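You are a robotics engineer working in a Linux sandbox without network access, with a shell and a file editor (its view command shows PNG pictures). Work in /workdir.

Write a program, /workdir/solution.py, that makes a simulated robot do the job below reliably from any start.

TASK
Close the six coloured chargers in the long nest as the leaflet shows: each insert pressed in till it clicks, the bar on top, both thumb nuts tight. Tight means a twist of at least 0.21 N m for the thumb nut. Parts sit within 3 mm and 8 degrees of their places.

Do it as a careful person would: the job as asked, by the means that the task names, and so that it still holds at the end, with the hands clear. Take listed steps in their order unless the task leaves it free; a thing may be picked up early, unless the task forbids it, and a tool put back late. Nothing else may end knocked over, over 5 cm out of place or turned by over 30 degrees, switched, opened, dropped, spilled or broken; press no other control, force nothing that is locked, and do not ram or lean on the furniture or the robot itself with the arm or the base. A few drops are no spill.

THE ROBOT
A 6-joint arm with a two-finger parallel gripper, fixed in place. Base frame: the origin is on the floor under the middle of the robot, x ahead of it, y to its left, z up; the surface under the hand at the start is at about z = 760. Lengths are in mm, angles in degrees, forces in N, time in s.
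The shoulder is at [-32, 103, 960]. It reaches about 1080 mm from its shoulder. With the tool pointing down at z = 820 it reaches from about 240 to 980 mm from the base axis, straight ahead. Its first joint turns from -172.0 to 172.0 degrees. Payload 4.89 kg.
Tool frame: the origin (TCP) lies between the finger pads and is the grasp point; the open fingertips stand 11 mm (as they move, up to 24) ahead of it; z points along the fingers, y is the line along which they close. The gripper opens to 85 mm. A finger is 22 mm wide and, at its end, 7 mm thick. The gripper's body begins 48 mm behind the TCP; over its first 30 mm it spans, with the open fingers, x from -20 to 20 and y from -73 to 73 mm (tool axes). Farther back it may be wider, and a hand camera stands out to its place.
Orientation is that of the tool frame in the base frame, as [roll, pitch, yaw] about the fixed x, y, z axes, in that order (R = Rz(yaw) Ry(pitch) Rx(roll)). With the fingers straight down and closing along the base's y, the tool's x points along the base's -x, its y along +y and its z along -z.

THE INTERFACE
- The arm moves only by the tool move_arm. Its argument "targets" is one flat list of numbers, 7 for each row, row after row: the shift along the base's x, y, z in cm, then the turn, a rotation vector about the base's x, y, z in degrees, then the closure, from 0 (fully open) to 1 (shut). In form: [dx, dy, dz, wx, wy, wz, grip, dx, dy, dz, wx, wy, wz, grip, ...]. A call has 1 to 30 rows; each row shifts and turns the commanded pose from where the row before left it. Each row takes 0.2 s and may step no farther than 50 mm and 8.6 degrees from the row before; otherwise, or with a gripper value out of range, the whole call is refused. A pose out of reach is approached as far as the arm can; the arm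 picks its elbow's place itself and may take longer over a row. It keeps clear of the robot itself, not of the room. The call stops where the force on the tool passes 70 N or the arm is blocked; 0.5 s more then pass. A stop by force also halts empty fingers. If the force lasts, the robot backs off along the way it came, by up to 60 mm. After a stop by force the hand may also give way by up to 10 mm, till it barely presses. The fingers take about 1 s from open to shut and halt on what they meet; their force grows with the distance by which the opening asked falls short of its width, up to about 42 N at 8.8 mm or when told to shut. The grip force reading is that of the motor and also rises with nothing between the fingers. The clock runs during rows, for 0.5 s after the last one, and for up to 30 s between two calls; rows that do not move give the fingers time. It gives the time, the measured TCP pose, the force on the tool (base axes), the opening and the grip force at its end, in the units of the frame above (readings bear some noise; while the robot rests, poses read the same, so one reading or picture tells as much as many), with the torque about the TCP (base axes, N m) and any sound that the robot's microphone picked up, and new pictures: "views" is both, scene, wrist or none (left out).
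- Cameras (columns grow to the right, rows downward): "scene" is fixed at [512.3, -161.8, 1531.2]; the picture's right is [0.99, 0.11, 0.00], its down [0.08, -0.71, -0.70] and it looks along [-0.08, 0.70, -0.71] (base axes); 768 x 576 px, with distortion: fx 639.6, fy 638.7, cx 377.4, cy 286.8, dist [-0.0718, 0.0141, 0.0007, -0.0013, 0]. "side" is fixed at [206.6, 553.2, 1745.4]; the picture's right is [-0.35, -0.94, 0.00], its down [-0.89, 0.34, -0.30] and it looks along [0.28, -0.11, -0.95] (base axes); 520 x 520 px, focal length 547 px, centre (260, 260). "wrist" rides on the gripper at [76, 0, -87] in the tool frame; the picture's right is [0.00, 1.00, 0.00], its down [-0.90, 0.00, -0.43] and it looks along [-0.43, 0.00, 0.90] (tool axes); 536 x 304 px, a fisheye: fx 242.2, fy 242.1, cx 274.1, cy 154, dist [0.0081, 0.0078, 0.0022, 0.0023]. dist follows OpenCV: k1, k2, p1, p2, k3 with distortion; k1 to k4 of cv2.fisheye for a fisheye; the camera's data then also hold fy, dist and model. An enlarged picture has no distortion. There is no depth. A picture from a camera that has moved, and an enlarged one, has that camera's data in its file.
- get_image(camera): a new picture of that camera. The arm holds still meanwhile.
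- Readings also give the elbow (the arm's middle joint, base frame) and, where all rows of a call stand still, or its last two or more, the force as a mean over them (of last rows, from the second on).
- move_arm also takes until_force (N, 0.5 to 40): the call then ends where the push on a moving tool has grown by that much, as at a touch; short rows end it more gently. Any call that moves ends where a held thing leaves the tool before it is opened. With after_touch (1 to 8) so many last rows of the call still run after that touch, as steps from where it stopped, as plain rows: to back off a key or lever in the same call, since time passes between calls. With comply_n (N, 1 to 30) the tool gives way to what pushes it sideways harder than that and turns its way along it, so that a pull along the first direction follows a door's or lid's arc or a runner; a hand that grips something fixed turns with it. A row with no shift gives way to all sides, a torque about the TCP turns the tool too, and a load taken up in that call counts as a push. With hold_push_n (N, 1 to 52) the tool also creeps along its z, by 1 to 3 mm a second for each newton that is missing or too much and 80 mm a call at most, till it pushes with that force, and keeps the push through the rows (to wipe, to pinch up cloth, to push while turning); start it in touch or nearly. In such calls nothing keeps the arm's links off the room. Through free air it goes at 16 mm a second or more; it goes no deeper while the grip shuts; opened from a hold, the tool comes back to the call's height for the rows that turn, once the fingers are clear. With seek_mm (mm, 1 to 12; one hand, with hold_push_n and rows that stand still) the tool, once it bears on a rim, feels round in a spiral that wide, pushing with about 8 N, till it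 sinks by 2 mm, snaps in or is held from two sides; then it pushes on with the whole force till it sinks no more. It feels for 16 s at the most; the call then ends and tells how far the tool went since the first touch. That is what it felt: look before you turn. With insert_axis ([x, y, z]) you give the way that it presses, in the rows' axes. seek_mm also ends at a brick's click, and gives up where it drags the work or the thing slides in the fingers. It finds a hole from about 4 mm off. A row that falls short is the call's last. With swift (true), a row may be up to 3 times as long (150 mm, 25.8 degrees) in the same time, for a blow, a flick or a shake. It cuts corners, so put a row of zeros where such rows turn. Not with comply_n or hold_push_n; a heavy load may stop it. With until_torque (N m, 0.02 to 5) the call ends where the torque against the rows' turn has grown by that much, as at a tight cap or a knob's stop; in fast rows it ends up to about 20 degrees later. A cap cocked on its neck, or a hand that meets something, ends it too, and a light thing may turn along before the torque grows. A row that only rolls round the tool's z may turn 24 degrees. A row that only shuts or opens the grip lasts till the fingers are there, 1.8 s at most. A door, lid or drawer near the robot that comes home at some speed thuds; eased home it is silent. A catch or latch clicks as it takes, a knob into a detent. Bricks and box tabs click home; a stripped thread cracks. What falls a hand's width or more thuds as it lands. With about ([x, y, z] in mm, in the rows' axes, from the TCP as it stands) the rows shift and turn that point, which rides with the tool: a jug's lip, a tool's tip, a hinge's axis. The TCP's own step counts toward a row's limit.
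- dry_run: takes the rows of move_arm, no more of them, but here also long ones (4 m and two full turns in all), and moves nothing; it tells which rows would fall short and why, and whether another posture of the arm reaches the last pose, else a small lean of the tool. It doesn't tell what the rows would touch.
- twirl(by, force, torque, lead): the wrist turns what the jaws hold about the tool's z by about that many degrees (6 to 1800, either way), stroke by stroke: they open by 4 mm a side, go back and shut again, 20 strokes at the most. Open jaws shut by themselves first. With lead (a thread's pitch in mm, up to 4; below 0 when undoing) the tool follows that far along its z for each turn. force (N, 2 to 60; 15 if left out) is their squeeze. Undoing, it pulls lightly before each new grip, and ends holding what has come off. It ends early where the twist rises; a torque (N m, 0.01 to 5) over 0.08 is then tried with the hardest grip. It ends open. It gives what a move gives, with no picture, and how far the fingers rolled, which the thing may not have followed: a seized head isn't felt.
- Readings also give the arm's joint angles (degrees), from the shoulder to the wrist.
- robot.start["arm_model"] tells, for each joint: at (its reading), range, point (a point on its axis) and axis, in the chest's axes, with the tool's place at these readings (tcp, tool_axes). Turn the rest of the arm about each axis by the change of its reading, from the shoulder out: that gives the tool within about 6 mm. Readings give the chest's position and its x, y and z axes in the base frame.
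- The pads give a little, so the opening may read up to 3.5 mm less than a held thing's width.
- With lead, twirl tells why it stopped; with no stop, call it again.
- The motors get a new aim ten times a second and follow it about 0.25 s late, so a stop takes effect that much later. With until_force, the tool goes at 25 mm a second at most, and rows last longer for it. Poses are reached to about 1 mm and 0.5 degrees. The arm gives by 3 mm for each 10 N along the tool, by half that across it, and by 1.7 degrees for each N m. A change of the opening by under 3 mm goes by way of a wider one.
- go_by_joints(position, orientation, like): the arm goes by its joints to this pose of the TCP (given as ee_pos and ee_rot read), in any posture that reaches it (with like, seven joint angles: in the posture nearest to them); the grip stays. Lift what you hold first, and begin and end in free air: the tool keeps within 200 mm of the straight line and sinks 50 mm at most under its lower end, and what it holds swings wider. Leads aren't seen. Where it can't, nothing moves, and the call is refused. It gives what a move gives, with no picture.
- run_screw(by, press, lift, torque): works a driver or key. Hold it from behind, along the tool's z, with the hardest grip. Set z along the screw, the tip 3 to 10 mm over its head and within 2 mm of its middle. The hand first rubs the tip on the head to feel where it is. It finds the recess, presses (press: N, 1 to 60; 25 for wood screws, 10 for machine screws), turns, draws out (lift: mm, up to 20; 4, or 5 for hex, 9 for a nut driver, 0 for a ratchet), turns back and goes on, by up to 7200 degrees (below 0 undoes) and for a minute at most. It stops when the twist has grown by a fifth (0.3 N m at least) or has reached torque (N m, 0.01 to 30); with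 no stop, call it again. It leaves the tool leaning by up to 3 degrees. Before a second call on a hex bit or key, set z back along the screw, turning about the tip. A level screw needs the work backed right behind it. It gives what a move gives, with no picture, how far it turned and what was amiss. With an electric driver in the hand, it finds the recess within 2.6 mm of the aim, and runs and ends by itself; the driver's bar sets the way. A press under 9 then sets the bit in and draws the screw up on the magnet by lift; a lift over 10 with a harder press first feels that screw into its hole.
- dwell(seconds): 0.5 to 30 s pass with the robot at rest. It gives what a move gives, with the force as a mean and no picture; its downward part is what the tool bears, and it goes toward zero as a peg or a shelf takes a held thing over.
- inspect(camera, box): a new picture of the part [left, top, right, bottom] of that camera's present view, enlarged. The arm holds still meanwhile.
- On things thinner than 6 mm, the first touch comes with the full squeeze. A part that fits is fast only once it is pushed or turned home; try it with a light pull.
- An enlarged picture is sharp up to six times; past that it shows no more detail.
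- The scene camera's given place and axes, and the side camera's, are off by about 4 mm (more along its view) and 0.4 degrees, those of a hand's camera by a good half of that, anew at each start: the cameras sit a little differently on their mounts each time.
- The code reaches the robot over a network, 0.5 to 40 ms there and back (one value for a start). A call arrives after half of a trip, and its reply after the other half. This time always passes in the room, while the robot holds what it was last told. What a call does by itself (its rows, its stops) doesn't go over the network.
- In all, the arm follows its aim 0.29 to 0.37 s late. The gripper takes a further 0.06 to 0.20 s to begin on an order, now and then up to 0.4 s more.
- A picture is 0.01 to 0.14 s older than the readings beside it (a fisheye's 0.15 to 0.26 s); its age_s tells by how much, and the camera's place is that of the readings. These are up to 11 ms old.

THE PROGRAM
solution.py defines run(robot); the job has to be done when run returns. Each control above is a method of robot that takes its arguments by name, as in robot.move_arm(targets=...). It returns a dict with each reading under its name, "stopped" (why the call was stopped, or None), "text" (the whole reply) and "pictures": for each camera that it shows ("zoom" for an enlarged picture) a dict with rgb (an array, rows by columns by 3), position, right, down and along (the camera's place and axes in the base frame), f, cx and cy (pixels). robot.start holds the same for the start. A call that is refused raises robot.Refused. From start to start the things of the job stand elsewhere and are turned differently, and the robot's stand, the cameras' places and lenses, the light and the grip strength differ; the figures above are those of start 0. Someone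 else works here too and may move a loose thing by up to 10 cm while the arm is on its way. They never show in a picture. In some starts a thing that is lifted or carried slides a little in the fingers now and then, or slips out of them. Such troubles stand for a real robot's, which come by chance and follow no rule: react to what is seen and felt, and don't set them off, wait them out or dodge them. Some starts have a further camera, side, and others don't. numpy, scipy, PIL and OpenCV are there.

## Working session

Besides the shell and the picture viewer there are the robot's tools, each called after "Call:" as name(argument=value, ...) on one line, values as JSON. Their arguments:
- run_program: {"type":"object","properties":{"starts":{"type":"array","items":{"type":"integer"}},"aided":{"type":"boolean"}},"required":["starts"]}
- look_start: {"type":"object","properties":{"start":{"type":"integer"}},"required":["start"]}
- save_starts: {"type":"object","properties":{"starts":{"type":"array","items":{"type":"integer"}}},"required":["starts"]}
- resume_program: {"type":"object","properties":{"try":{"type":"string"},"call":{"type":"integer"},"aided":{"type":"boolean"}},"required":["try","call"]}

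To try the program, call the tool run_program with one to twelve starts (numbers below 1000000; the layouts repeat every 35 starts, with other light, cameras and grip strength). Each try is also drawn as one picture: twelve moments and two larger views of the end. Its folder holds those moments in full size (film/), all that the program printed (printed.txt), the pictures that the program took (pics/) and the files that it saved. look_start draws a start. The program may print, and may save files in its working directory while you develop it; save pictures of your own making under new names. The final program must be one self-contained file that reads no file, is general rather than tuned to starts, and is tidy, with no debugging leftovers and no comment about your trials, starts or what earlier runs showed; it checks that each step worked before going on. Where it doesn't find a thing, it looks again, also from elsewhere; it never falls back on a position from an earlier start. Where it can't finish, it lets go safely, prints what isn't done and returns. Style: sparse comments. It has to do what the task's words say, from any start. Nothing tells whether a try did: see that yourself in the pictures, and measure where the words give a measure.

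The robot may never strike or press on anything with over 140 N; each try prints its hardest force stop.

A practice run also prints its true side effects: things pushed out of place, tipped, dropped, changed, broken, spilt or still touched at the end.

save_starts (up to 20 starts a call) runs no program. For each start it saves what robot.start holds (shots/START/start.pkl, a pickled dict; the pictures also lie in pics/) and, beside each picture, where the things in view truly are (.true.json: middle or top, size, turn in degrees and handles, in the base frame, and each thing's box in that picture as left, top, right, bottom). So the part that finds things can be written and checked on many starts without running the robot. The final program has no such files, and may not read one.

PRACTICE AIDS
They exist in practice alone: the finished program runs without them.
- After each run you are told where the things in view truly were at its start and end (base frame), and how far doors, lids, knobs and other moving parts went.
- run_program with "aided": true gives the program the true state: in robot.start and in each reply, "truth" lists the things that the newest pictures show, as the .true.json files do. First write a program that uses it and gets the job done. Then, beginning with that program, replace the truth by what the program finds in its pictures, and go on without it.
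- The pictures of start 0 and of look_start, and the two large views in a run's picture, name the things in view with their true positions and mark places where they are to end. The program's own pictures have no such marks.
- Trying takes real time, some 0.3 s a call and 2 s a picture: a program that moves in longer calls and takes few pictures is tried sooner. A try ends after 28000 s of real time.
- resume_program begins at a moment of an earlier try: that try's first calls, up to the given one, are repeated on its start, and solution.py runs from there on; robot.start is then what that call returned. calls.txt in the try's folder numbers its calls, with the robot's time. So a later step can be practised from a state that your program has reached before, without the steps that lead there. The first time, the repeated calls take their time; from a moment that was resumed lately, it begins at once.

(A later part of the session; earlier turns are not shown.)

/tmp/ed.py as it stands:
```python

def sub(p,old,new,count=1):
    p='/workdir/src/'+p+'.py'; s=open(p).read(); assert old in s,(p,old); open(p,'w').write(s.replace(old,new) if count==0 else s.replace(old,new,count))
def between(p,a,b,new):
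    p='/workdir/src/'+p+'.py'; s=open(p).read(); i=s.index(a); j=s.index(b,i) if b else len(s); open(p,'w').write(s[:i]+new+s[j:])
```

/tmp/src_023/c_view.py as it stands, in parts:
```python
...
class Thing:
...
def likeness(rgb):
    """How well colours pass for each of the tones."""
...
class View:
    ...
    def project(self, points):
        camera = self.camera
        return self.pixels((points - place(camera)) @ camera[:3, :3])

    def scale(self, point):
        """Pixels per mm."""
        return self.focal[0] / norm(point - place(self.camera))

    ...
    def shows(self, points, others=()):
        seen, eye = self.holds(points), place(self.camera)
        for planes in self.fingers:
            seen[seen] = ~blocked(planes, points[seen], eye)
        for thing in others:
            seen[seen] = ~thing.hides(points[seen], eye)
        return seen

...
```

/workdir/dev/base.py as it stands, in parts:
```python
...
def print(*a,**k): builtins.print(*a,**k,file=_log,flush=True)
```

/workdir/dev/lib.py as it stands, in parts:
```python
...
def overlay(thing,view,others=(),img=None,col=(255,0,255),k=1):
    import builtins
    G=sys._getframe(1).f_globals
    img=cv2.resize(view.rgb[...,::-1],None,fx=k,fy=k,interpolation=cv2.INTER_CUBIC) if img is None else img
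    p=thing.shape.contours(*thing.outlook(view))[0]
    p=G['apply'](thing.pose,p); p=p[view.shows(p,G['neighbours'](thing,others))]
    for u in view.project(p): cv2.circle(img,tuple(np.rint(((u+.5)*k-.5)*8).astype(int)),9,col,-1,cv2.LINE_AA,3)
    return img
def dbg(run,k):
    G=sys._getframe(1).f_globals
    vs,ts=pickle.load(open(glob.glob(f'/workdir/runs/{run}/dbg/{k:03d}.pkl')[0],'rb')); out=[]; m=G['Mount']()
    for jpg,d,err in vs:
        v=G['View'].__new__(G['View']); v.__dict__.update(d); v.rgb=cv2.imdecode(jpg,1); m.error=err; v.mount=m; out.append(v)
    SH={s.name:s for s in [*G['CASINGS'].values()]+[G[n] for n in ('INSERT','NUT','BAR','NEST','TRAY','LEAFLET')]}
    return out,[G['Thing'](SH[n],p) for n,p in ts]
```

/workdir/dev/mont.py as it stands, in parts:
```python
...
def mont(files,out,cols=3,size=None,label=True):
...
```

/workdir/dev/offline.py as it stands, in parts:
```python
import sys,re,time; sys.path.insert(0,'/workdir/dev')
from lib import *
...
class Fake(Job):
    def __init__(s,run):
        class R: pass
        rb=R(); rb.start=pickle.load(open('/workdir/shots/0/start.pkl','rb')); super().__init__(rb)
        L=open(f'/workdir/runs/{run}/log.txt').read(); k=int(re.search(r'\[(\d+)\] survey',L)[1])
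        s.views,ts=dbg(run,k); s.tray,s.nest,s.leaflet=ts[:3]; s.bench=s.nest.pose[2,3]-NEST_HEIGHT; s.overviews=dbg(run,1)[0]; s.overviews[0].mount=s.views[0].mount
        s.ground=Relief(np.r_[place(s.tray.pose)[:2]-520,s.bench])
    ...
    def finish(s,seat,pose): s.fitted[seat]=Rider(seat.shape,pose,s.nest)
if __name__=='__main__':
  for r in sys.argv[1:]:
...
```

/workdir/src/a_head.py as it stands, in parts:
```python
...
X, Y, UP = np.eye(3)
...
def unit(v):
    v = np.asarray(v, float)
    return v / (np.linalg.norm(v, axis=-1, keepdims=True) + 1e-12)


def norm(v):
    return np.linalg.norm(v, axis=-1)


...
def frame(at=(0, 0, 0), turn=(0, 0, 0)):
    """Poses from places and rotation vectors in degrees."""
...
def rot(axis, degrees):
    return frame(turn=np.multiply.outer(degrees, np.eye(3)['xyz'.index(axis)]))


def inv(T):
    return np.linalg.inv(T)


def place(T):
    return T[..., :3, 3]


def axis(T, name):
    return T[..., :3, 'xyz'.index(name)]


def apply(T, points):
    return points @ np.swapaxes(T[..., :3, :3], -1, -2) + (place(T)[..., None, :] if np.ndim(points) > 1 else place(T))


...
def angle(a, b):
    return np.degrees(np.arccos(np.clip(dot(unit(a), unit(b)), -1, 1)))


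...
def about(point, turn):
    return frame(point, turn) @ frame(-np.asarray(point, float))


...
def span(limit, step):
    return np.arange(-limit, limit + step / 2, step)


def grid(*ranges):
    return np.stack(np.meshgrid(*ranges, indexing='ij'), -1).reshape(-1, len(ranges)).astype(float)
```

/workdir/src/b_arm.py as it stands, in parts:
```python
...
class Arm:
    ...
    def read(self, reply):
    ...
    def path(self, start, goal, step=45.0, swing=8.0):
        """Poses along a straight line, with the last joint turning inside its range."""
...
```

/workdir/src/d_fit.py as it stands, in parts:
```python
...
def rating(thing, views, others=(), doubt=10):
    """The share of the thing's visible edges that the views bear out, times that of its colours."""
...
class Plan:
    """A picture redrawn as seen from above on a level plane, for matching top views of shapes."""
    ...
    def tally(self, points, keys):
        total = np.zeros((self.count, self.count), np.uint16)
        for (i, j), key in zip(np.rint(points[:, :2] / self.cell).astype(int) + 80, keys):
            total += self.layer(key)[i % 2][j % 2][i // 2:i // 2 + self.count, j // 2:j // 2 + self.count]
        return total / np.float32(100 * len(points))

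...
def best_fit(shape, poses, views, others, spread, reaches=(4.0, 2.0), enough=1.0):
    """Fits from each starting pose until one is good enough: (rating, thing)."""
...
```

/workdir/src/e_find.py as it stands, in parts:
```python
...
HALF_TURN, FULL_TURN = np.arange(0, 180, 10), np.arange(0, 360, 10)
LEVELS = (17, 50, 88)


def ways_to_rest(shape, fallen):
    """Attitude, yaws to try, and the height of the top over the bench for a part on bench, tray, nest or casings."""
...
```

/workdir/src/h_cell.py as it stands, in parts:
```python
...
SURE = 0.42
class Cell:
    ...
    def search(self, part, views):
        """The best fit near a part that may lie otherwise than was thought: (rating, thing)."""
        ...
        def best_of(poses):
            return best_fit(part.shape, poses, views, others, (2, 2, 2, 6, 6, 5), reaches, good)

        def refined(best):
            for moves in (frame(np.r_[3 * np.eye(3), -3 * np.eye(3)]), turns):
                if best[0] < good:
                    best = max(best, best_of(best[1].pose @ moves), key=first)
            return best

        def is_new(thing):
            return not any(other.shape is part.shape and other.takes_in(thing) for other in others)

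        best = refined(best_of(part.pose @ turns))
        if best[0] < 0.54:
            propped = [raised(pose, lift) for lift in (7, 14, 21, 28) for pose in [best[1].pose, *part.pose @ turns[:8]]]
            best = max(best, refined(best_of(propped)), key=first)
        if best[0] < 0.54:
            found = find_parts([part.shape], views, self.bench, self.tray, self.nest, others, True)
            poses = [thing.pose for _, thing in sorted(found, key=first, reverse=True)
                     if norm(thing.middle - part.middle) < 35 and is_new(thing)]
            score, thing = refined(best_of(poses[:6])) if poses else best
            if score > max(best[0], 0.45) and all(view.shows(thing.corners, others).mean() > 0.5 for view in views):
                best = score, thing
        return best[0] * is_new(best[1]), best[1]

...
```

View /tmp/m.jpg

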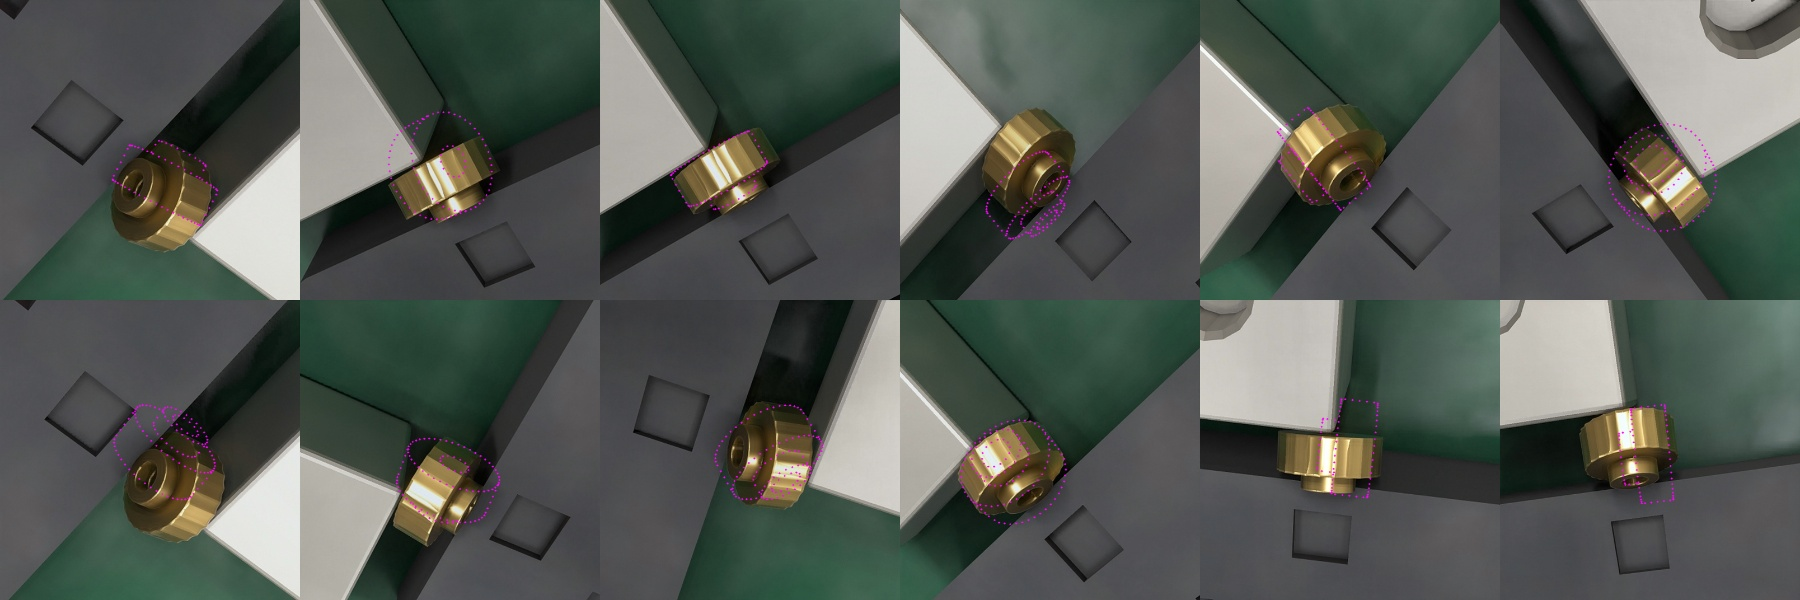

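```bash
cd /workdir; cat > /tmp/q2.py <<'E'
import sys; sys.path.insert(0,'/workdir/dev'); A=sys.argv[1:]; sys.argv=sys.argv[:1]
exec(open('/workdir/dev/offline.py').read().split("if __name__")[0])
ATTITUDES=frame(turn=Rotation.random(400,0).as_rotvec(degrees=True))
def by_colour(shape, near, views):
    tone = int(np.median(shape.spots[:, 6]))
    points = near + grid(span(24, 2), span(24, 2), span(36, 2))
    share = np.ones(len(points))
    for view in views:
        alike = cv2.GaussianBlur(likeness(view.rgb.astype(np.float32))[..., tone], (0, 0), 9 * view.scale(near))
        share *= ndimage.map_coordinates(alike, view.project(points).T[::-1], order=1)
    return points[share.argmax()]
ims=[]
for a in A:
    r,ks=a.split(':'); r=r.replace('_','_start'); j=Fake(r); L=open(f'/workdir/runs/{r}/log.txt').read()
    for k in ks.split(','):
        m=re.search(r'\[%03d\] study ([a-z ]+) ([\d.]+).*truth ([a-z ]+) \[(.*)\] yaw (\S+) tilt (\d+)'%int(k),L)
        vs,ts=dbg(r,int(k)); true=ts[0].middle-np.array(m[4].split(),float); t0=time.time(); p=ts[0]
        ks_=max(int(x) for x in re.findall(r'\[(\d+)\] survey',L) if int(x)<int(k))
        sv,st=dbg(r,ks_); j.tray,j.nest,j.leaflet=st[:3]
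        c=by_colour(p.shape,p.middle,vs)
        poses=frame(c)@ATTITUDES[:100]@frame(-p.shape.middle)
        s,t=best_fit(p.shape,poses,vs,st[:3],(2,2,2,8,8,8),(5,2.5,1.3),0.62)
        print(r,k,m[1],'/',m[3],m[6],'centre',(c-true).round(),'old',m[2],'new %.2f'%(s),t.middle-true,round(angle(axis(t.pose,'z'),UP)),round(time.time()-t0,1),flush=True)
        ims+=[cv2.resize(overlay(t,v),(300,300)) for v in vs]
mont(ims,'/tmp/m.jpg',6)
E
python3 /tmp/q2.py 036_54:73,75,78,80,82,84
```

```text
036_start54 73 thumb nut / thumb nut 112 centre [-1.  3. -0.] old 0.33 new 0.67 [ 0.33  0.94 -0.13] 111 0.2
036_start54 75 thumb nut / thumb nut 112 centre [-2.  1. -0.] old 0.49 new 0.69 [0.37 0.53 0.37] 111 0.2
036_start54 78 thumb nut / thumb nut 112 centre [-2.  2. -0.] old 0.33 new 0.64 [0.21 0.32 0.1 ] 112 0.2
036_start54 80 thumb nut / thumb nut 112 centre [-1.  2. -1.] old 0.3 new 0.64 [ 0.43  0.91 -0.6 ] 111 0.2
036_start54 82 thumb nut / thumb nut 112 centre [-2.  2. -1.] old 0.37 new 0.65 [ 0.35  0.34 -0.28] 112 0.2
036_start54 84 thumb nut / thumb nut 112 centre [-2.  2.  3.] old 0.46 new 0.60 [0.15 0.56 0.36] 112 3.3
```

View /tmp/m.jpg

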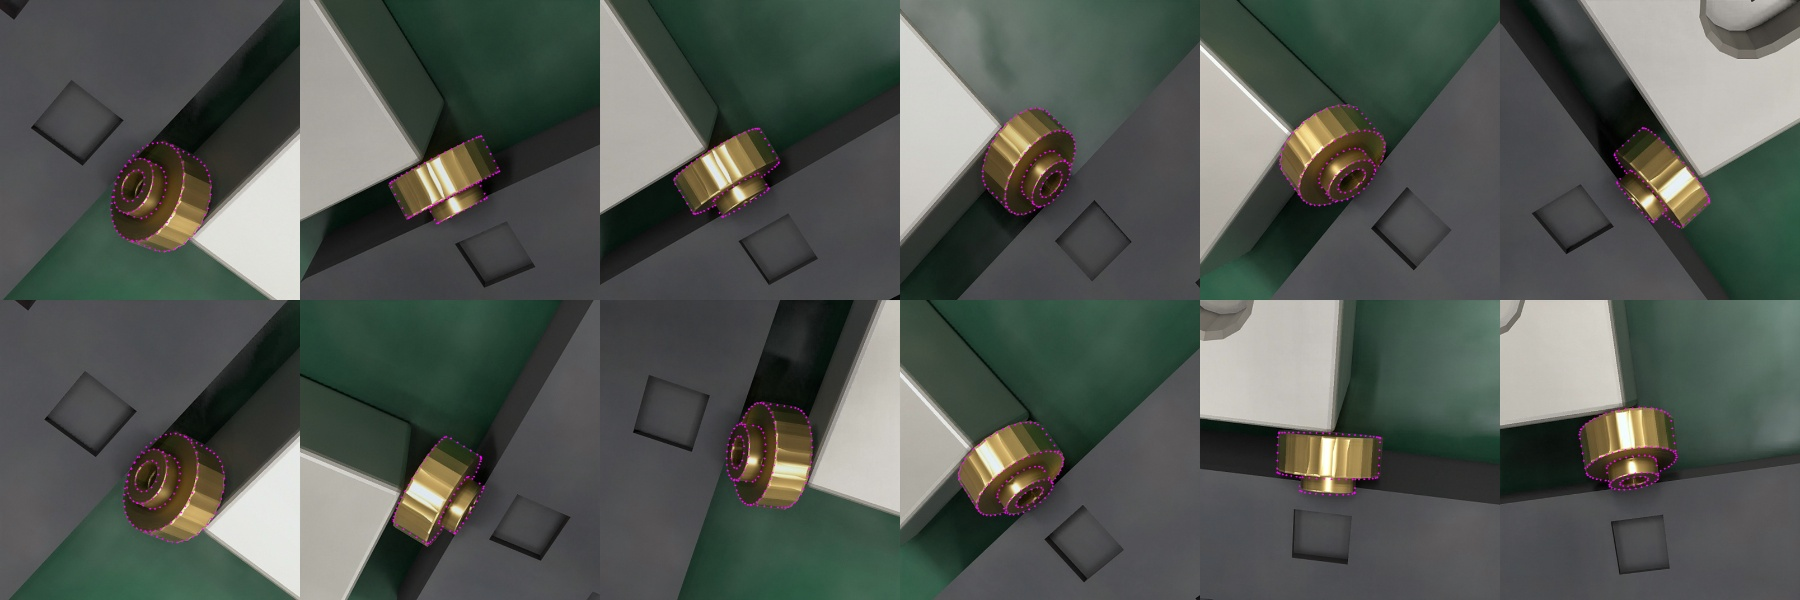

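```bash
cd /workdir; cat > /tmp/q3.py <<'E'
import sys; sys.path.insert(0,'/workdir/dev'); A=sys.argv[1:]; sys.argv=sys.argv[:1]
exec(open('/workdir/dev/offline.py').read().split("if __name__")[0])
SLANTS = [rot('x', tilt) @ rot('z', spin) for tilt in range(0, 181, 20)
          for spin in np.linspace(0, 360, int(1.5 + 17 * np.sin(np.radians(tilt))), endpoint=False)]
def at_any_slant(shape, near, views, others, count=16):
    """Likely poses of a part that may be propped up anyhow: matched in one view, ranged by the other."""
    poses = []
    for view in views:
        sight = unit(place(view.camera) - near)
        turn, above = about(near, angle(sight, UP) * unit(np.cross(sight, UP))), copy.copy(view)
        above.given, above.fingers = turn @ view.given, []
        plan = Plan(above, near, 30, 1.0)
        matches = [match for rest in SLANTS for match in plan.matches(shape, rest, FULL_TURN, 1, 0.15)]
        for _, pose in sorted(matches, key=first, reverse=True)[:count]:
            pose = inv(turn) @ pose
            ray = unit(place(view.camera) - apply(pose, shape.middle))
            ranged = [Thing(shape, frame(step * ray) @ pose) for step in range(-12, 56, 4)]
            poses.append(max(((rating(thing, views, others), thing.pose) for thing in ranged), key=first))
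    return [pose for _, pose in sorted(poses, key=first, reverse=True)]
exec(open('/tmp/q3b.py').read())
E
cat > /tmp/q3b.py <<'E'
cases=[]
for d in sorted(glob.glob('/workdir/runs/0[23]*')):
    r=d.split('/')[-1]
    if r<'026' or not os.path.exists(d+'/log.txt'): continue
    L=open(d+'/log.txt').read(); seen=[]
    for m in re.finditer(r'\[(\d+)\] study ([a-z ]+) ([\d.]+) \[(.*?)\].*truth ([a-z ]+) \[(.*)\] yaw (\S+) tilt (\d+)',L):
        e=np.array(m[6].split(),float); true=np.array(m[4].split(),float)-e
        if m[2].split()[-1]==m[5].split()[-1] and m[2][:3] in m[5] and norm(e)<25 and int(m[8])>12 and not any(norm(true-s)<4 for s in seen) and os.path.exists(d+'/dbg/%s.pkl'%m[1]):
            seen.append(true); cases.append((r,int(m[1]),m[2],float(m[3]),true,int(m[8]),L))
print(len(cases)); rng=np.random.default_rng(0); ims=[]
j=Fake('036_start54')
for r,k,name,old,true,tilt,L in cases[int(A[0])::int(A[1])]:
    vs,ts=dbg(r,k); ks_=max(int(x) for x in re.findall(r'\[(\d+)\] survey',L) if int(x)<k); st=dbg(r,ks_)[1]
    near=true+rng.uniform(-7,7,3)-[0,0,12]; t0=time.time()
    poses=at_any_slant(ts[0].shape,near,vs,st[:3]); t1=time.time()
    s,t=best_fit(ts[0].shape,poses[:16],vs,st[:3],(2,2,2,6,6,5),(5,2.5,1.3),0.62)
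    print(r,k,name,tilt,'old',old,(ts[0].middle-true).round(),'new %.2f'%s,(t.middle-true).round(1),round(angle(axis(t.pose,'z'),UP)),round(t1-t0,1),round(time.time()-t1,1),'' if norm(t.middle-true)<3.5 else 'BAD',flush=True)
E
(python3 /tmp/q3.py 0 2 > /tmp/o1.txt & python3 /tmp/q3.py 1 2 > /tmp/o2.txt; wait); cat /tmp/o1.txt /tmp/o2.txt
```

```text
155
027_start11 9 thumb nut 180 old 0.77 [ 0. -0.  0.] new 0.74 [ 0.4 -0.2  0.2] 179 5.2 0.0 
027_start2 6 thumb nut 90 old 0.23 [0. 3. 3.] new 0.65 [-0.1  0.5 -1.1] 90 5.4 0.0 
027_start7 17 thumb nut 90 old 0.22 [-4.  3. -1.] new 0.64 [ 0.   0.2 -1.2] 90 4.8 0.1 
028_start2 13 thumb nut 90 old 0.63 [ 0. -0. -1.] new 0.65 [ 0.3 -0.2 -0.7] 90 5.3 0.1 
028_start7 6 thumb nut 90 old 0.66 [-1.  0. -1.] new 0.63 [-0.9  0.3 -0.8] 90 4.9 0.0 
028_start7 24 thumb nut 90 old 0.63 [-1. -1. -1.] new 0.60 [-1.  -0.7 -0.6] 86 4.8 0.4 
030_start11 53 insert 87 old 0.59 [-0.  0.  1.] new 0.59 [-0.1  0.3  0.7] 87 6.0 0.6 
030_start16 45 insert 87 old 0.7 [ 0.  0. -0.] new 0.69 [ 0.2  0.2 -0.3] 88 6.3 0.0 
030_start16 54 insert 87 old 0.62 [-0.  0. -1.] new 0.62 [-0.1  0.2 -0.6] 88 6.7 0.3 
030_start3 49 insert 87 old 0.63 [-0.  0. -1.] new 0.62 [-0.4  0.3 -0.8] 87 7.2 0.0 
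030_start5 48 insert 87 old 0.62 [-0. -0. -1.] new 0.61 [-0.2 -0.2 -0.6] 87 7.0 0.7 
030_start5 60 insert 87 old 0.62 [-0.  0. -1.] new 0.61 [-0.   0.5 -1. ] 87 7.4 0.7 
031_start1 61 insert 87 old 0.45 [-0.  0.  0.] new 0.43 [-0.3  0.3 -0. ] 87 6.9 0.6 
031_start1 64 insert 87 old 0.34 [-1.  0.  2.] new 0.63 [ 0.5  0.1 -0.2] 87 7.0 0.0 
031_start1 75 insert 87 old 0.56 [ 0. -0. -0.] new 0.56 [ 0.1 -0.2 -0.3] 87 7.3 0.7 
031_start2 37 red casing 72 old 0.63 [ 0. -0. -1.] new 0.70 [ 0.2 -0.2 -0.8] 72 7.8 0.0 
031_start2 44 red casing 90 old 0.68 [-0. -0. -1.] new 0.67 [-0.  -0.4 -1. ] 89 7.0 0.0 
031_start2 55 yellow casing 90 old 0.75 [ 0.  0. -1.] new 0.75 [ 0.4  0.3 -1.3] 89 6.7 0.0 
031_start2 68 insert 19 old 0.72 [ 1. -0. -1.] new 0.70 [ 0.8 -0.1 -1.1] 19 6.9 0.1 
031_start2 76 insert 87 old 0.72 [ 0.  0. -1.] new 0.70 [ 0.1  0.4 -0.9] 88 6.4 0.0 
031_start2 83 insert 87 old 0.58 [ 1. -0. -0.] new 0.56 [ 0.5 -0.2 -0.5] 87 6.6 0.7 
031_start2 91 insert 87 old 0.57 [-0. -0. -1.] new 0.56 [-0.  -0.3 -0.9] 87 6.6 0.6 
031_start2 108 insert 87 old 0.57 [ 0.  1. -1.] new 0.54 [-0.   0.7 -0.8] 87 6.6 0.6 
031_start6 14 red casing 90 old 0.73 [-0. -1. -1.] new 0.73 [-0.  -0.6 -0.7] 89 6.5 0.0 
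031_start6 36 red casing 90 old 0.21 [-5.  9.  5.] new 0.48 [ 0.1 -0.3 -0.3] 91 6.4 0.4 
032_start0 34 red casing 90 old 0.75 [ 0. -0. -0.] new 0.75 [ 0.2 -0.1 -0.5] 89 6.1 0.0 
032_start0 58 insert 87 old 0.67 [ 1.  0. -0.] new 0.62 [ 0.4  0.3 -0.3] 87 6.4 0.0 
032_start0 64 insert 87 old 0.55 [ 0. -0. -0.] new 0.53 [ 0.5 -0.5 -0.1] 87 6.3 0.6 
032_start0 71 insert 87 old 0.6 [ 0. -0. -0.] new 0.58 [ 0.1 -0.2 -0.3] 88 6.5 0.6 
032_start6 29 blue casing 136 old 0.26 [  1.  16. -12.] new 0.61 [ 0.3 -0.6 -0.5] 135 6.3 0.4 
032_start6 36 blue casing 90 old 0.66 [-1. -1. -1.] new 0.38 [ 1.  -2.  -5.3] 91 6.2 0.4 BAD
032_start6 53 red casing 90 old 0.74 [-1.  0. -1.] new 0.72 [-0.6  0.2 -0.8] 89 6.1 0.0 
032_start6 71 insert 87 old 0.6 [-0.  0. -0.] new 0.59 [-0.4  0.  -0.1] 88 6.5 0.7 
032_start6 76 insert 87 old 0.73 [-0.  0. -0.] new 0.72 [-0.3  0.3 -0.1] 87 6.1 0.0 
032_start6 82 insert 87 old 0.49 [ 0. -0. -0.] new 0.49 [ 0.5 -0.1 -0.1] 87 6.1 0.6 
032_start6 89 insert 87 old 0.62 [-0. -0. -0.] new 0.62 [-0.2 -0.4 -0.6] 85 6.0 0.0 
032_start6 116 thumb nut 90 old 0.62 [-0. -0. -1.] new 0.62 [-0.4 -0.1 -0.7] 90 4.8 0.0 
033_start37 41 insert 87 old 0.73 [-0. -0. -1.] new 0.72 [-0.4 -0.2 -1.2] 87 6.2 0.2 
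033_start37 47 insert 87 old 0.53 [ 0. -0. -1.] new 0.52 [ 0.1 -0.1 -0.6] 87 6.6 0.7 
033_start37 54 insert 87 old 0.5 [-1.  0. -1.] new 0.49 [-0.7  0.2 -0.8] 88 6.2 0.7 
033_start38 45 insert 87 old 0.61 [ 0. -0. -0.] new 0.60 [ 0.3 -0.  -0.4] 87 6.2 0.7 
033_start39 44 insert 87 old 0.63 [-0. -0. -0.] new 0.62 [-0.3 -0.1 -0.2] 88 6.7 0.1 
033_start39 54 insert 87 old 0.62 [-0. -0.  0.] new 0.61 [-0.2  0.3  0.1] 87 6.2 0.6 
033_start51 40 insert 87 old 0.6 [ 0. -0. -0.] new 0.60 [ 0.2 -0.2 -0.5] 87 6.0 0.6 
033_start51 46 insert 87 old 0.62 [-0. -0. -1.] new 0.61 [-0.1 -0.3 -0.8] 88 6.3 0.7 
033_start51 52 insert 87 old 0.64 [ 1.  1. -0.] new 0.63 [ 0.6  0.5 -0.5] 88 5.7 0.0 
034_start36 64 insert 87 old 0.61 [ 1. -0. -0.] new 0.60 [ 0.8 -0.1 -0.2] 87 5.6 0.5 
034_start43 47 insert 87 old 0.62 [ 0. -1.  0.] new 0.58 [ 0.3 -0.7  0.1] 87 6.2 0.6 
034_start43 56 insert 87 old 0.57 [ 0. -0.  0.] new 0.56 [ 0.3 -0.2  0.1] 87 6.5 0.8 
034_start43 69 insert 87 old 0.61 [-0. -0.  0.] new 0.60 [-0.  -0.3  0.1] 87 5.9 0.6 
035_start44 48 insert 87 old 0.62 [-0. -0. -0.] new 0.60 [-0.1 -0.2 -0.5] 88 6.3 0.6 
035_start44 56 insert 87 old 0.62 [-0.  0. -0.] new 0.63 [-0.2  0.4 -0.5] 88 5.8 0.1 
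035_start45 48 insert 87 old 0.64 [ 0. -1.  0.] new 0.62 [ 0.4 -0.6 -0. ] 88 6.0 0.1 
035_start45 51 insert 87 old 0.65 [ 0. -0. -0.] new 0.64 [ 0.  -0.3 -0.2] 87 5.8 0.0 
035_start47 33 insert 87 old 0.62 [ 0.  1. -0.] new 0.63 [-0.   0.4 -0.4] 88 5.8 0.1 
035_start47 43 insert 87 old 0.62 [ 0.  1. -0.] new 0.61 [ 0.2  0.5 -0.4] 87 5.8 0.6 
035_start47 50 insert 87 old 0.64 [ 1. -0. -0.] new 0.63 [ 0.7 -0.1 -0.2] 88 5.7 0.0 
035_start47 57 insert 87 old 0.6 [0. 1. 0.] new 0.59 [0.1 0.8 0. ] 87 6.6 0.7 
035_start47 76 insert 87 old 0.62 [0. 1. 0.] new 0.61 [0.  1.  0.2] 88 5.9 0.6 
035_start48 42 insert 87 old 0.64 [0. 0. 0.] new 0.64 [0.1 0.1 0.3] 87 5.5 0.1 
035_start48 61 insert 87 old 0.66 [-0.  0.  0.] new 0.65 [-0.2  0.1  0.5] 87 5.7 0.1 
035_start48 63 insert 87 old 0.69 [0. 0. 0.] new 0.68 [0.  0.2 0.4] 87 5.8 0.0 
035_start48 78 insert 87 old 0.58 [-1. -0.  0.] new 0.58 [-0.8 -0.1  0.4] 87 5.8 0.6 
035_start49 50 insert 87 old 0.62 [ 1.  0. -0.] new 0.62 [ 0.6  0.1 -0.4] 87 6.0 0.1 
035_start49 59 insert 87 old 0.67 [ 0.  0. -0.] new 0.67 [ 0.3  0.2 -0.4] 87 5.5 0.0 
035_start50 25 blue casing 90 old 0.71 [-0. -0. -1.] new 0.69 [-0.2 -0.4 -0.9] 89 5.6 0.0 
035_start50 41 blue casing 90 old 0.71 [ 0.  0. -1.] new 0.65 [0.3 0.4 0. ] 89 5.9 0.0 
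035_start50 68 insert 87 old 0.63 [ 0. -0. -1.] new 0.62 [ 0.1 -0.  -0.7] 87 5.7 0.0 
035_start53 51 insert 87 old 0.61 [ 0.  1. -1.] new 0.60 [ 0.3  0.7 -0.8] 88 5.7 0.6 
035_start53 58 insert 87 old 0.65 [ 1. -0. -0.] new 0.64 [ 0.6 -0.1 -0.4] 88 5.5 0.0 
035_start53 76 insert 87 old 0.62 [ 0.  0. -0.] new 0.61 [ 0.   0.3 -0.3] 87 5.7 0.5 
036_start40 50 insert 87 old 0.62 [ 0. -0. -0.] new 0.61 [ 0.1 -0.2  0. ] 87 6.1 0.6 
036_start40 57 insert 87 old 0.55 [ 0. -0. -0.] new 0.56 [ 0.2 -0.2 -0.4] 87 5.7 0.6 
036_start41 51 insert 87 old 0.75 [0. 0. 0.] new 0.75 [0.4 0.3 0.3] 88 5.8 0.0 
036_start41 58 insert 87 old 0.65 [1. 1. 0.] new 0.65 [0.6 0.8 0. ] 88 6.1 0.0 
036_start52 55 insert 87 old 0.63 [ 0.  0. -1.] new 0.64 [ 0.2  0.2 -0.9] 87 5.8 0.1 
036_start54 57 insert 87 old 0.59 [ 0.  1. -0.] new 0.49 [ 0.1  1.  -0.9] 88 5.7 0.6 
036_start54 88 thumb nut 90 old 0.62 [-0.  1. -1.] new 0.63 [-0.1  0.7 -0.6] 90 5.0 0.3 
155
027_start11 15 thumb nut 13 old 0.73 [ 0. -1. -0.] new 0.73 [ 0.2 -0.8 -0.1] 12 4.2 0.0 
027_start7 6 thumb nut 90 old 0.24 [-0. -2.  1.] new 0.67 [-0.5 -0.  -1.3] 90 5.3 0.0 
028_start2 6 thumb nut 90 old 0.64 [-0.  1. -1.] new 0.67 [-0.1  0.9 -1. ] 90 5.4 0.0 
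028_start2 20 thumb nut 90 old 0.66 [ 0. -0. -1.] new 0.68 [-0.  -0.2 -1. ] 90 4.7 0.0 
028_start7 13 thumb nut 90 old 0.66 [-0.  0. -1.] new 0.65 [-0.   0.5 -0.9] 90 4.8 0.1 
030_start11 51 insert 87 old 0.66 [0. 0. 1.] new 0.65 [0.3 0.3 0.9] 88 6.1 0.0 
030_start16 42 insert 87 old 0.63 [-0.  0. -0.] new 0.62 [-0.4  0.3 -0. ] 88 6.5 0.7 
030_start16 49 insert 87 old 0.66 [ 0. -1. -1.] new 0.66 [ 0.3 -0.5 -0.6] 88 7.2 0.1 
030_start16 56 insert 87 old 0.7 [ 0.  0. -1.] new 0.70 [ 0.4  0.1 -1. ] 88 6.2 0.0 
030_start5 42 insert 87 old 0.78 [-1. -0. -1.] new 0.77 [-0.6 -0.1 -1. ] 87 7.2 0.0 
030_start5 50 insert 87 old 0.66 [-0.  0. -1.] new 0.64 [-0.2  0.4 -0.5] 87 6.7 0.1 
031_start0 30 red casing 90 old 0.62 [-0. -0. -1.] new 0.34 [  0.1  -4.3 -11.1] 119 6.5 0.4 BAD
031_start1 62 insert 62 old 0.64 [-0.  1. -0.] new 0.64 [-0.   0.2  0.5] 63 6.7 0.0 
031_start1 73 insert 87 old 0.6 [-0. -0. -0.] new 0.58 [-0.2 -0.1 -0. ] 87 7.3 0.7 
031_start1 81 insert 87 old 0.54 [ 0.  0. -0.] new 0.53 [ 0.4  0.4 -0. ] 88 7.5 0.7 
031_start2 42 red casing 90 old 0.71 [-0.  1. -1.] new 0.69 [-0.1  0.5 -1.1] 89 6.6 0.1 
031_start2 51 yellow casing 90 old 0.14 [2. 9. 8.] new 0.67 [ 0.8  0.2 -1.2] 89 7.0 0.3 
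031_start2 64 insert 87 old 0.55 [ 1.  0. -0.] new 0.49 [ 0.3  0.1 -0.8] 79 7.4 0.7 
031_start2 75 insert 87 old 0.63 [ 0.  1. -1.] new 0.63 [ 0.4  0.7 -1.4] 86 6.8 0.1 
031_start2 78 insert 87 old 0.54 [-0. -0. -1.] new 0.54 [-0.3 -0.1 -0.8] 87 6.8 0.8 
031_start2 85 insert 87 old 0.63 [-0.  0. -1.] new 0.62 [-0.6  0.3 -1.1] 87 5.8 0.5 
031_start2 93 insert 87 old 0.65 [ 0.  1. -1.] new 0.62 [ 0.   0.9 -0.6] 88 5.9 0.6 
031_start2 111 insert 87 old 0.55 [ 0.  0. -1.] new 0.54 [ 0.5 -0.2 -0.9] 87 6.1 0.6 
031_start6 30 blue casing 41 old 0.48 [ 8.  3. -2.] new 0.68 [-0.5 -0.2 -0.7] 41 6.6 0.0 
032_start0 28 red casing 90 old 0.61 [-0.  0. -1.] new 0.61 [-0.2  0.2 -0.7] 89 6.5 0.5 
032_start0 55 insert 87 old 0.59 [-0.  0. -0.] new 0.60 [-0.1  0.2 -0.4] 87 7.0 0.7 
032_start0 60 insert 87 old 0.65 [ 0. -0. -0.] new 0.64 [ 0.2 -0.2 -0.3] 87 6.2 0.0 
032_start0 66 insert 87 old 0.65 [ 0. -0. -1.] new 0.63 [ 0.5 -0.4 -0.5] 87 6.1 0.0 
032_start6 28 red casing 180 old 0.55 [ -1.  -0. -17.] new 0.53 [ -0.8  -0.5 -15.5] 1 7.0 0.5 BAD
032_start6 35 red casing 90 old 0.73 [ 0. -0. -1.] new 0.72 [-0.  -0.3 -0.8] 89 6.4 0.0 
032_start6 45 blue casing 90 old 0.68 [-1.  0. -1.] new 0.68 [-0.4  0.5 -1.1] 89 6.3 0.0 
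032_start6 68 insert 87 old 0.64 [-1. -1. -0.] new 0.64 [-0.7 -0.5 -0. ] 88 6.3 0.1 
032_start6 73 insert 87 old 0.67 [0. 0. 0.] new 0.66 [0.2 0.3 0.2] 88 6.4 0.2 
032_start6 77 insert 87 old 0.63 [-0.  0. -0.] new 0.63 [-0.3  0.1 -0.3] 87 6.5 0.2 
032_start6 84 insert 87 old 0.63 [-0. -0.  0.] new 0.62 [-0.1 -0.4  0. ] 88 5.9 0.0 
032_start6 114 thumb nut 180 old 0.74 [-0.  0. -1.] new 0.74 [-0.4  0.2 -1. ] 179 5.0 0.0 
033_start37 32 insert 19 old 0.69 [-4. -6. -1.] new 0.63 [-7.  -6.9 -0.5] 17 5.9 0.0 BAD
033_start37 43 insert 87 old 0.69 [-1.  0. -1.] new 0.69 [-0.7  0.1 -1. ] 87 6.7 0.0 
033_start37 49 insert 87 old 0.59 [-0.  0. -1.] new 0.58 [-0.3  0.3 -1.1] 87 6.0 0.6 
033_start37 56 insert 87 old 0.61 [ 0.  0. -1.] new 0.60 [ 0.   0.2 -0.6] 88 5.9 0.6 
033_start39 36 insert 26 old 0.71 [-0. -0. -0.] new 0.69 [-0.2 -0.5 -0.6] 25 6.2 0.1 
033_start39 46 insert 87 old 0.63 [ 0.  0. -0.] new 0.62 [ 0.4  0.1 -0.5] 88 5.7 0.6 
033_start39 59 insert 87 old 0.61 [ 0. -1. -0.] new 0.60 [ 0.2 -0.7 -0.2] 87 6.0 0.6 
033_start51 42 insert 87 old 0.63 [ 0.  0. -1.] new 0.63 [ 0.1  0.3 -0.5] 87 5.7 0.0 
033_start51 50 insert 87 old 0.6 [-0.  1. -0.] new 0.59 [-0.4  0.6 -0.5] 88 6.1 0.6 
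034_start36 62 insert 87 old 0.58 [ 1. -1. -0.] new 0.64 [ -8.4  -9.5 -21.3] 67 5.8 0.5 BAD
034_start43 45 insert 87 old 0.62 [-0. -0. -0.] new 0.62 [-0.2 -0.3 -0.1] 88 5.8 0.6 
034_start43 49 insert 87 old 0.67 [ 0. -0. -0.] new 0.65 [ 0.1 -0.4 -0.2] 87 5.5 0.0 
034_start43 58 insert 87 old 0.58 [-0. -0. -0.] new 0.57 [-0.3 -0.3 -0.3] 87 5.8 0.6 
034_start43 72 insert 87 old 0.58 [-0. -1. -0.] new 0.56 [-0.4 -0.5 -0. ] 87 5.8 0.6 
035_start44 50 insert 87 old 0.63 [-0. -0. -1.] new 0.62 [-0.1 -0.3 -0.6] 87 5.5 0.1 
035_start44 64 insert 87 old 0.61 [ 0.  0. -1.] new 0.60 [-0.   0.4 -0.7] 87 5.5 0.5 
035_start45 49 insert 87 old 0.65 [ 0. -1. -0.] new 0.64 [ 0.2 -0.7 -0.4] 88 5.7 0.0 
035_start45 64 insert 87 old 0.63 [-0. -0. -0.] new 0.62 [-0.3 -0.2 -0.2] 87 5.7 0.0 
035_start47 41 insert 87 old 0.59 [ 0.  1. -0.] new 0.58 [ 0.2  0.6 -0.3] 87 6.2 0.6 
035_start47 48 insert 87 old 0.72 [1. 1. 1.] new 0.71 [0.6 0.5 0.5] 88 5.9 0.0 
035_start47 55 insert 87 old 0.6 [ 1.  0. -0.] new 0.59 [ 0.5  0.1 -0.4] 87 6.0 0.6 
035_start47 59 insert 87 old 0.6 [ 0.  1. -0.] new 0.59 [ 0.4  0.5 -0.4] 87 5.7 0.6 
035_start48 40 insert 87 old 0.62 [-0.  0.  0.] new 0.61 [-0.4  0.2  0.5] 87 6.0 0.6 
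035_start48 45 insert 87 old 0.65 [-0.  0.  0.] new 0.63 [-0.4  0.5  0.2] 88 5.8 0.0 
035_start48 62 insert 87 old 0.69 [-0.  1. -0.] new 0.68 [-0.1  0.5 -0.2] 88 5.9 0.0 
035_start48 69 insert 87 old 0.62 [-1.  0.  0.] new 0.61 [-0.5  0.1  0.2] 87 5.6 0.6 
035_start49 44 insert 15 old 0.74 [ 1. -0. -1.] new 0.73 [ 0.9 -0.2 -1.4] 15 5.8 0.1 
035_start49 51 insert 87 old 0.75 [ 1.  0. -0.] new 0.75 [ 0.9  0.1 -0.6] 87 5.7 0.0 
035_start50 22 blue casing 90 old 0.67 [-1. -0. -1.] new 0.67 [-0.6 -0.1 -1. ] 88 6.1 0.1 
035_start50 39 blue casing 90 old 0.79 [-0.  0. -1.] new 0.68 [-0.3  0.3 -2. ] 89 5.6 0.1 
035_start50 66 insert 87 old 0.75 [-0. -0. -1.] new 0.65 [-1.  -0.2 -0.9] 86 5.7 0.1 
035_start50 73 insert 87 old 0.69 [-1. -0. -1.] new 0.68 [-0.9 -0.3 -0.9] 87 6.2 0.0 
035_start53 52 insert 87 old 0.58 [ 1.  0. -0.] new 0.58 [ 0.7  0.1 -0.4] 88 6.3 0.6 
035_start53 61 insert 87 old 0.57 [ 0. -0. -0.] new 0.56 [ 0.3 -0.1 -0.2] 88 5.6 0.6 
036_start40 48 insert 87 old 0.66 [-0. -0. -1.] new 0.69 [-0.1 -0.6 -1. ] 86 6.0 0.0 
036_start40 55 insert 87 old 0.62 [-0. -0.  0.] new 0.62 [-0.1 -0.2  0.2] 87 6.2 0.7 
036_start41 49 insert 87 old 0.7 [0. 1. 0.] new 0.70 [0.2 1.  0.3] 87 6.1 0.0 
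036_start41 56 insert 87 old 0.47 [ 1.  1. -0.] new 0.47 [ 1.   0.6 -0.1] 87 5.9 0.6 
036_start41 64 insert 87 old 0.62 [ 0.  0. -0.] new 0.61 [-0.   0.2 -0.4] 87 6.1 0.7 
036_start52 94 insert 87 old 0.68 [ 0.  0. -0.] new 0.67 [ 0.1  0.2 -0.1] 87 5.9 0.0 
036_start54 73 thumb nut 112 old 0.33 [  5.  -1. -16.] new 0.67 [ 0.3  0.9 -0.3] 111 4.5 0.0 <string>:739: RuntimeWarning: invalid value encountered in divide
<string>:739: RuntimeWarning: invalid value encountered in divide
```

```bash
cd /workdir; cat > /tmp/q4.py <<'E'
exec(open('/tmp/ed.py').read())
sub('d_fit',"return total / np.float32(100 * len(points))","return total / np.float32(100 * max(len(points), 1))")
sub('e_find',"LEVELS = (17, 50, 88)\n","""LEVELS = (17, 50, 88)
SLANTS = [rot('x', tilt) @ rot('z', spin) for tilt in range(0, 181, 20)
          for spin in np.linspace(0, 360, int(1.5 + 17 * np.sin(np.radians(tilt))), endpoint=False)]
""")
open('/workdir/src/e_find.py','a').write('''

def find_slanted(shape, near, views, others):
    """Likely poses, best first, of a part that may be propped up anyhow: matched in one view, ranged by all."""
    found = []
    for view in views:
        sight = unit(place(view.camera) - near)
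        turn, above = about(near, angle(sight, UP) * unit(np.cross(sight, UP))), copy.copy(view)
        above.given, above.fingers = turn @ view.given, []
        plan = Plan(above, near, 34, 1.0)
        matches = [match for rest in SLANTS for match in plan.matches(shape, rest, FULL_TURN, 1, 0.15)]
        for _, pose in sorted(matches, key=first, reverse=True)[:16]:
            pose = inv(turn) @ pose
            ray = unit(place(view.camera) - apply(pose, shape.middle))
            ranged = [Thing(shape, frame(step * ray) @ pose) for step in range(-12, 56, 4)]
            found.append(max(((rating(thing, views, others), thing) for thing in ranged), key=first))
    return [thing for _, thing in sorted(found, key=first, reverse=True)]
''')
between('h_cell',"        best = refined(best_of(part.pose @ turns))\n","        return best[0] * is_new","""        best = refined(best_of(part.pose @ turns))
        if best[0] < 0.54:
            poses = [thing.pose for thing in find_slanted(part.shape, part.middle, views, others) if is_new(thing)]
            score, thing = refined(best_of(poses[:16])) if poses else best
            if score > max(best[0], 0.45) and all(view.shows(thing.corners, others).mean() > 0.5 for view in views):
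                best = score, thing
""")
E
python3 /tmp/q4.py; sed -n '/def search/,$p' src/h_cell.py; cat > /tmp/q5.py <<'E'
import sys; sys.path.insert(0,'/workdir/dev'); A=sys.argv[1:]; sys.argv=sys.argv[:1]
exec(open('/workdir/dev/offline.py').read().split("if __name__")[0])
cases=[]
for d in sorted(glob.glob('/workdir/runs/0[23]*')):
    r=d.split('/')[-1]
    if r<'030' or not os.path.exists(d+'/log.txt'): continue
    L=open(d+'/log.txt').read(); seen=[]
    for m in re.finditer(r'\[(\d+)\] study ([a-z ]+) ([\d.]+) \[(.*?)\].*truth ([a-z ]+) \[(.*)\] yaw (\S+) tilt (\d+)',L):
        e=np.array(m[6].split(),float); true=np.array(m[4].split(),float)-e; at=true+e
        if m[2]!='bar' and float(m[3])<0.54 and not any(norm(at-s)<6 for s in seen) and os.path.exists(d+'/dbg/%s.pkl'%m[1]):
            seen.append(at); cases.append((r,int(m[1]),m[2],m[5],float(m[3]),true,int(m[8]),L))
print(len(cases)); j=Fake('036_start54')
for r,k,name,tn,old,true,tilt,L in cases[int(A[0])::int(A[1])]:
    vs,ts=dbg(r,k); ks_=max(int(x) for x in re.findall(r'\[(\d+)\] survey',L) if int(x)<k); st=dbg(r,ks_)[1]
    j.tray,j.nest,j.leaflet=st[:3]; j.loose=[t for t in st[3:] if norm(t.middle-ts[0].middle)>15]; t0=time.time()
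    s,t=j.search(ts[0],vs); real=name.split()[-1] in tn and norm(t.middle-true)<4
    if s>0.35 or norm(ts[0].middle-true)<25: print(r,k,name,'/',tn,tilt,'old',old,(ts[0].middle-true).round(),'new %.2f'%s,(t.middle-true).round(),round(angle(axis(t.pose,'z'),UP)),round(time.time()-t0),'' if real else 'JUNK' if s>SURE else 'none',flush=True)
E
(python3 /tmp/q5.py 0 2 > /tmp/o1.txt 2>&1 & python3 /tmp/q5.py 1 2 > /tmp/o2.txt 2>&1; wait); cat /tmp/o1.txt /tmp/o2.txt | sort | cut -c1-130
```

```text
    def search(self, part, views):
        """The best fit near a part that may lie otherwise than was thought: (rating, thing)."""
        others, reaches, good = self.things(part), (5, 2.5, 1.3), 0.62
        if part.shape is BAR:
            return best_fit(BAR, [part.pose], views, others, (2, 2, 2, 1, 0.5, 1), reaches)
        turns = np.array([UPRIGHT, about(max(part.shape.middle[2], -20) * UP, (0, 180, 0))]
                         + [frame(turn=size * way) for size in (18, -18, 38, -38) for way in np.eye(3)])

        def best_of(poses):
            return best_fit(part.shape, poses, views, others, (2, 2, 2, 6, 6, 5), reaches, good)

        def refined(best):
            for moves in (frame(np.r_[3 * np.eye(3), -3 * np.eye(3)]), turns):
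                if best[0] < good:
                    best = max(best, best_of(best[1].pose @ moves), key=first)
            return best

        def is_new(thing):
            return not any(other.shape is part.shape and other.takes_in(thing) for other in others)

        best = refined(best_of(part.pose @ turns))
        if best[0] < 0.54:
            poses = [thing.pose for thing in find_slanted(part.shape, part.middle, views, others) if is_new(thing)]
            score, thing = refined(best_of(poses[:16])) if poses else best
            if score > max(best[0], 0.45) and all(view.shows(thing.corners, others).mean() > 0.5 for view in views):
                best = score, thing
        return best[0] * is_new(best[1]), best[1]

    def study(self, part):
        """Fits a part closely from two sides; returns the views, or nothing if the part is not there."""
        across, unsure = unit(np.cross(axis(part.pose, 'x'), UP)), part.score <= SURE
        if part.shape is BAR:
            views = self.looks(*((apply(part.pose, 120 * side * X), 70, 250, UP + 0.3 * side * across) for side in (1, -1)))
        else:
            views = self.looks(*((part.middle, 45, 240, UP + 0.5 * side * across, part) for side in (1, -1)))
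        part.score, thing = self.search(part, views)
        note('study', part.shape.name, part.score, thing.middle, angle(axis(thing.pose, 'z'), UP), views=views, things=[thing])
        if part.score < SURE or (part.shape is INSERT and axis(thing.pose, 'z')[2] < -0.7):
            # Something else, or an insert of the stock, which stands on its cap: it is still in the way.
            if not (unsure or covers(self.tray, part.middle) or covers(self.nest, part.middle)):
                self.ground = self.ground.plus([part if part.score < SURE else thing])
            return []
        part.pose = thing.pose
        if unsure:
            self.ground = self.ground.minus(part, 8)
        return views
030_start5 55 insert / thumb nut 0 old 0.38 [-22. 223. -13.] new 0.53 [-23. 225. -13.] 180 9 JUNK
031_start1 61 insert / power insert 87 old 0.45 [-0.  0.  0.] new 0.65 [26. -9.  6.] 60 9 JUNK
031_start1 64 insert / power insert 87 old 0.34 [-1.  0.  2.] new 0.63 [ 0.  0. -0.] 87 1 
031_start2 102 insert / power insert 0 old 0.12 [17. 28. -3.] new 0.70 [-1.  3. -1.] 9 10 
031_start2 103 insert / clamp bar 0 old 0.31 [ 21. 134. -18.] new 0.38 [ 23. 134. -19.] 25 8 none
031_start2 36 red casing / closing nest 0 old 0.26 [-12.   0.  -7.] new 0.00 [-8.  4. -1.] 37 8 none
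031_start2 51 yellow casing / yellow casing 90 old 0.14 [2. 9. 8.] new 0.65 [ 1.  0. -1.] 90 9 
031_start2 98 insert / power insert 0 old 0.13 [-23.   9.  -2.] new 0.23 [-9. 14. -2.] 33 8 none
031_start6 29 red casing / red casing 90 old 0.27 [ 6. 11. 11.] new 0.00 [ 6. 11. 12.] 8 9 none
031_start6 30 blue casing / blue casing 41 old 0.48 [ 8.  3. -2.] new 0.72 [-0. -0. -1.] 41 0 
031_start6 36 red casing / red casing 90 old 0.21 [-5.  9.  5.] new 0.57 [ 0. -0. -0.] 91 9 
031_start6 37 blue casing / blue casing 42 old 0.27 [  9.  15. -18.] new 0.68 [-0. -0. -1.] 42 8 
031_start6 43 red casing / red casing 90 old 0.19 [-9.  4. 13.] new 0.50 [-3. -3.  1.] 90 9 JUNK
031_start6 47 red casing / red casing 90 old 0.3 [-24. -10.  14.] new 0.57 [ 0. -1. -0.] 91 9 
032_start6 29 blue casing / blue casing 136 old 0.26 [  1.  16. -12.] new 0.62 [-0. -0. -1.] 136 10 
032_start6 31 blue casing / blue casing 136 old 0.0 [ 0. -1. -1.] new 0.59 [-0. -1. -1.] 135 1 
032_start6 37 blue casing / blue casing 90 old 0.19 [ 4. -5. 16.] new 0.00 [-2. -0. 14.] 9 9 none
032_start6 38 red casing / red casing 90 old 0.26 [-3. -2. 17.] new 0.27 [-3. -2. 18.] 47 8 none
032_start6 49 red casing / red casing 90 old 0.0 [ 9. -0. 10.] new 0.80 [-0. -0. -0.] 90 8 
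032_start6 82 insert / power insert 87 old 0.49 [ 0. -0. -0.] new 0.49 [ 0. -0.  0.] 88 9 
033_start37 47 insert / power insert 87 old 0.53 [ 0. -0. -1.] new 0.52 [ 0. -0. -1.] 87 10 
033_start37 54 insert / power insert 87 old 0.5 [-1.  0. -1.] new 0.50 [-1.  0. -1.] 88 10 
033_start39 55 insert / power insert 87 old 0.52 [-4. 38. 13.] new 0.54 [-4. 38. 12.] 179 10 JUNK
035_start47 66 insert / power insert 0 old 0.0 [ -2. -11.   0.] new 0.89 [-1.  1. -0.] 2 8 
035_start47 67 insert / thumb nut 0 old 0.31 [198. 100. -18.] new 0.37 [203.  95. -31.] 32 8 none
035_start47 68 insert / closing nest 0 old 0.17 [-6. -7. -3.] new 0.17 [-6. -7. -3.] 30 9 none
035_start47 72 insert / power insert 0 old 0.07 [21. 28.  1.] new 0.81 [0. 2. 1.] 4 9 
035_start53 54 insert / power insert 87 old 0.53 [54. 54. 14.] new 0.55 [54. 54. 15.] 180 1 JUNK
036_start41 56 insert / power insert 87 old 0.47 [ 1.  1. -0.] new 0.47 [ 1.  1. -0.] 87 8 
036_start46 36 insert / power insert 0 old 0.44 [ 1. -4.  0.] new 0.41 [ 1. -4. -2.] 13 8 none
036_start52 89 insert / power insert 0 old 0.16 [-16.   4.   1.] new 0.16 [-17.   6.   3.] 10 9 none
036_start54 73 thumb nut / thumb nut 112 old 0.33 [  5.  -1. -16.] new 0.67 [ 0.  1. -0.] 111 6 
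036_start54 75 thumb nut / thumb nut 112 old 0.49 [  4.  -1. -22.] new 0.69 [0. 1. 0.] 111 6 
036_start54 78 thumb nut / thumb nut 112 old 0.33 [  2.  -6. -18.] new 0.66 [ 0.  0. -0.] 111 5 
036_start54 82 thumb nut / thumb nut 112 old 0.37 [ -2.   0. -21.] new 0.64 [ 0.  0. -1.] 112 6 
92
92
```

```bash
cd /workdir; cat > /tmp/q6.py <<'E'
import sys; sys.path.insert(0,'/workdir/dev'); A=sys.argv[1:]; sys.argv=sys.argv[:1]
exec(open('/workdir/dev/offline.py').read().split("if __name__")[0])
j=Fake('036_start54'); ims=[]
for a in A:
    r,k=a.split(':'); r=r.replace('_','_start'); k=int(k); L=open(f'/workdir/runs/{r}/log.txt').read()
    vs,ts=dbg(r,k); ks_=max(int(x) for x in re.findall(r'\[(\d+)\] survey',L) if int(x)<k); st=dbg(r,ks_)[1]
    j.tray,j.nest,j.leaflet=st[:3]; j.loose=[t for t in st[3:] if norm(t.middle-ts[0].middle)>15]
    s,t=j.search(ts[0],vs); print(s,t.middle)
    ims+=[cv2.resize(overlay(t,v),(400,400)) for v in vs]
mont(ims,'/tmp/m.jpg',4)
E
python3 /tmp/q6.py 031_1:61 031_6:43
```

```text
0.6506864185362385 [505.4  452.78 772.58]
0.49938440050063715 [585.6  273.69 779.01]
```

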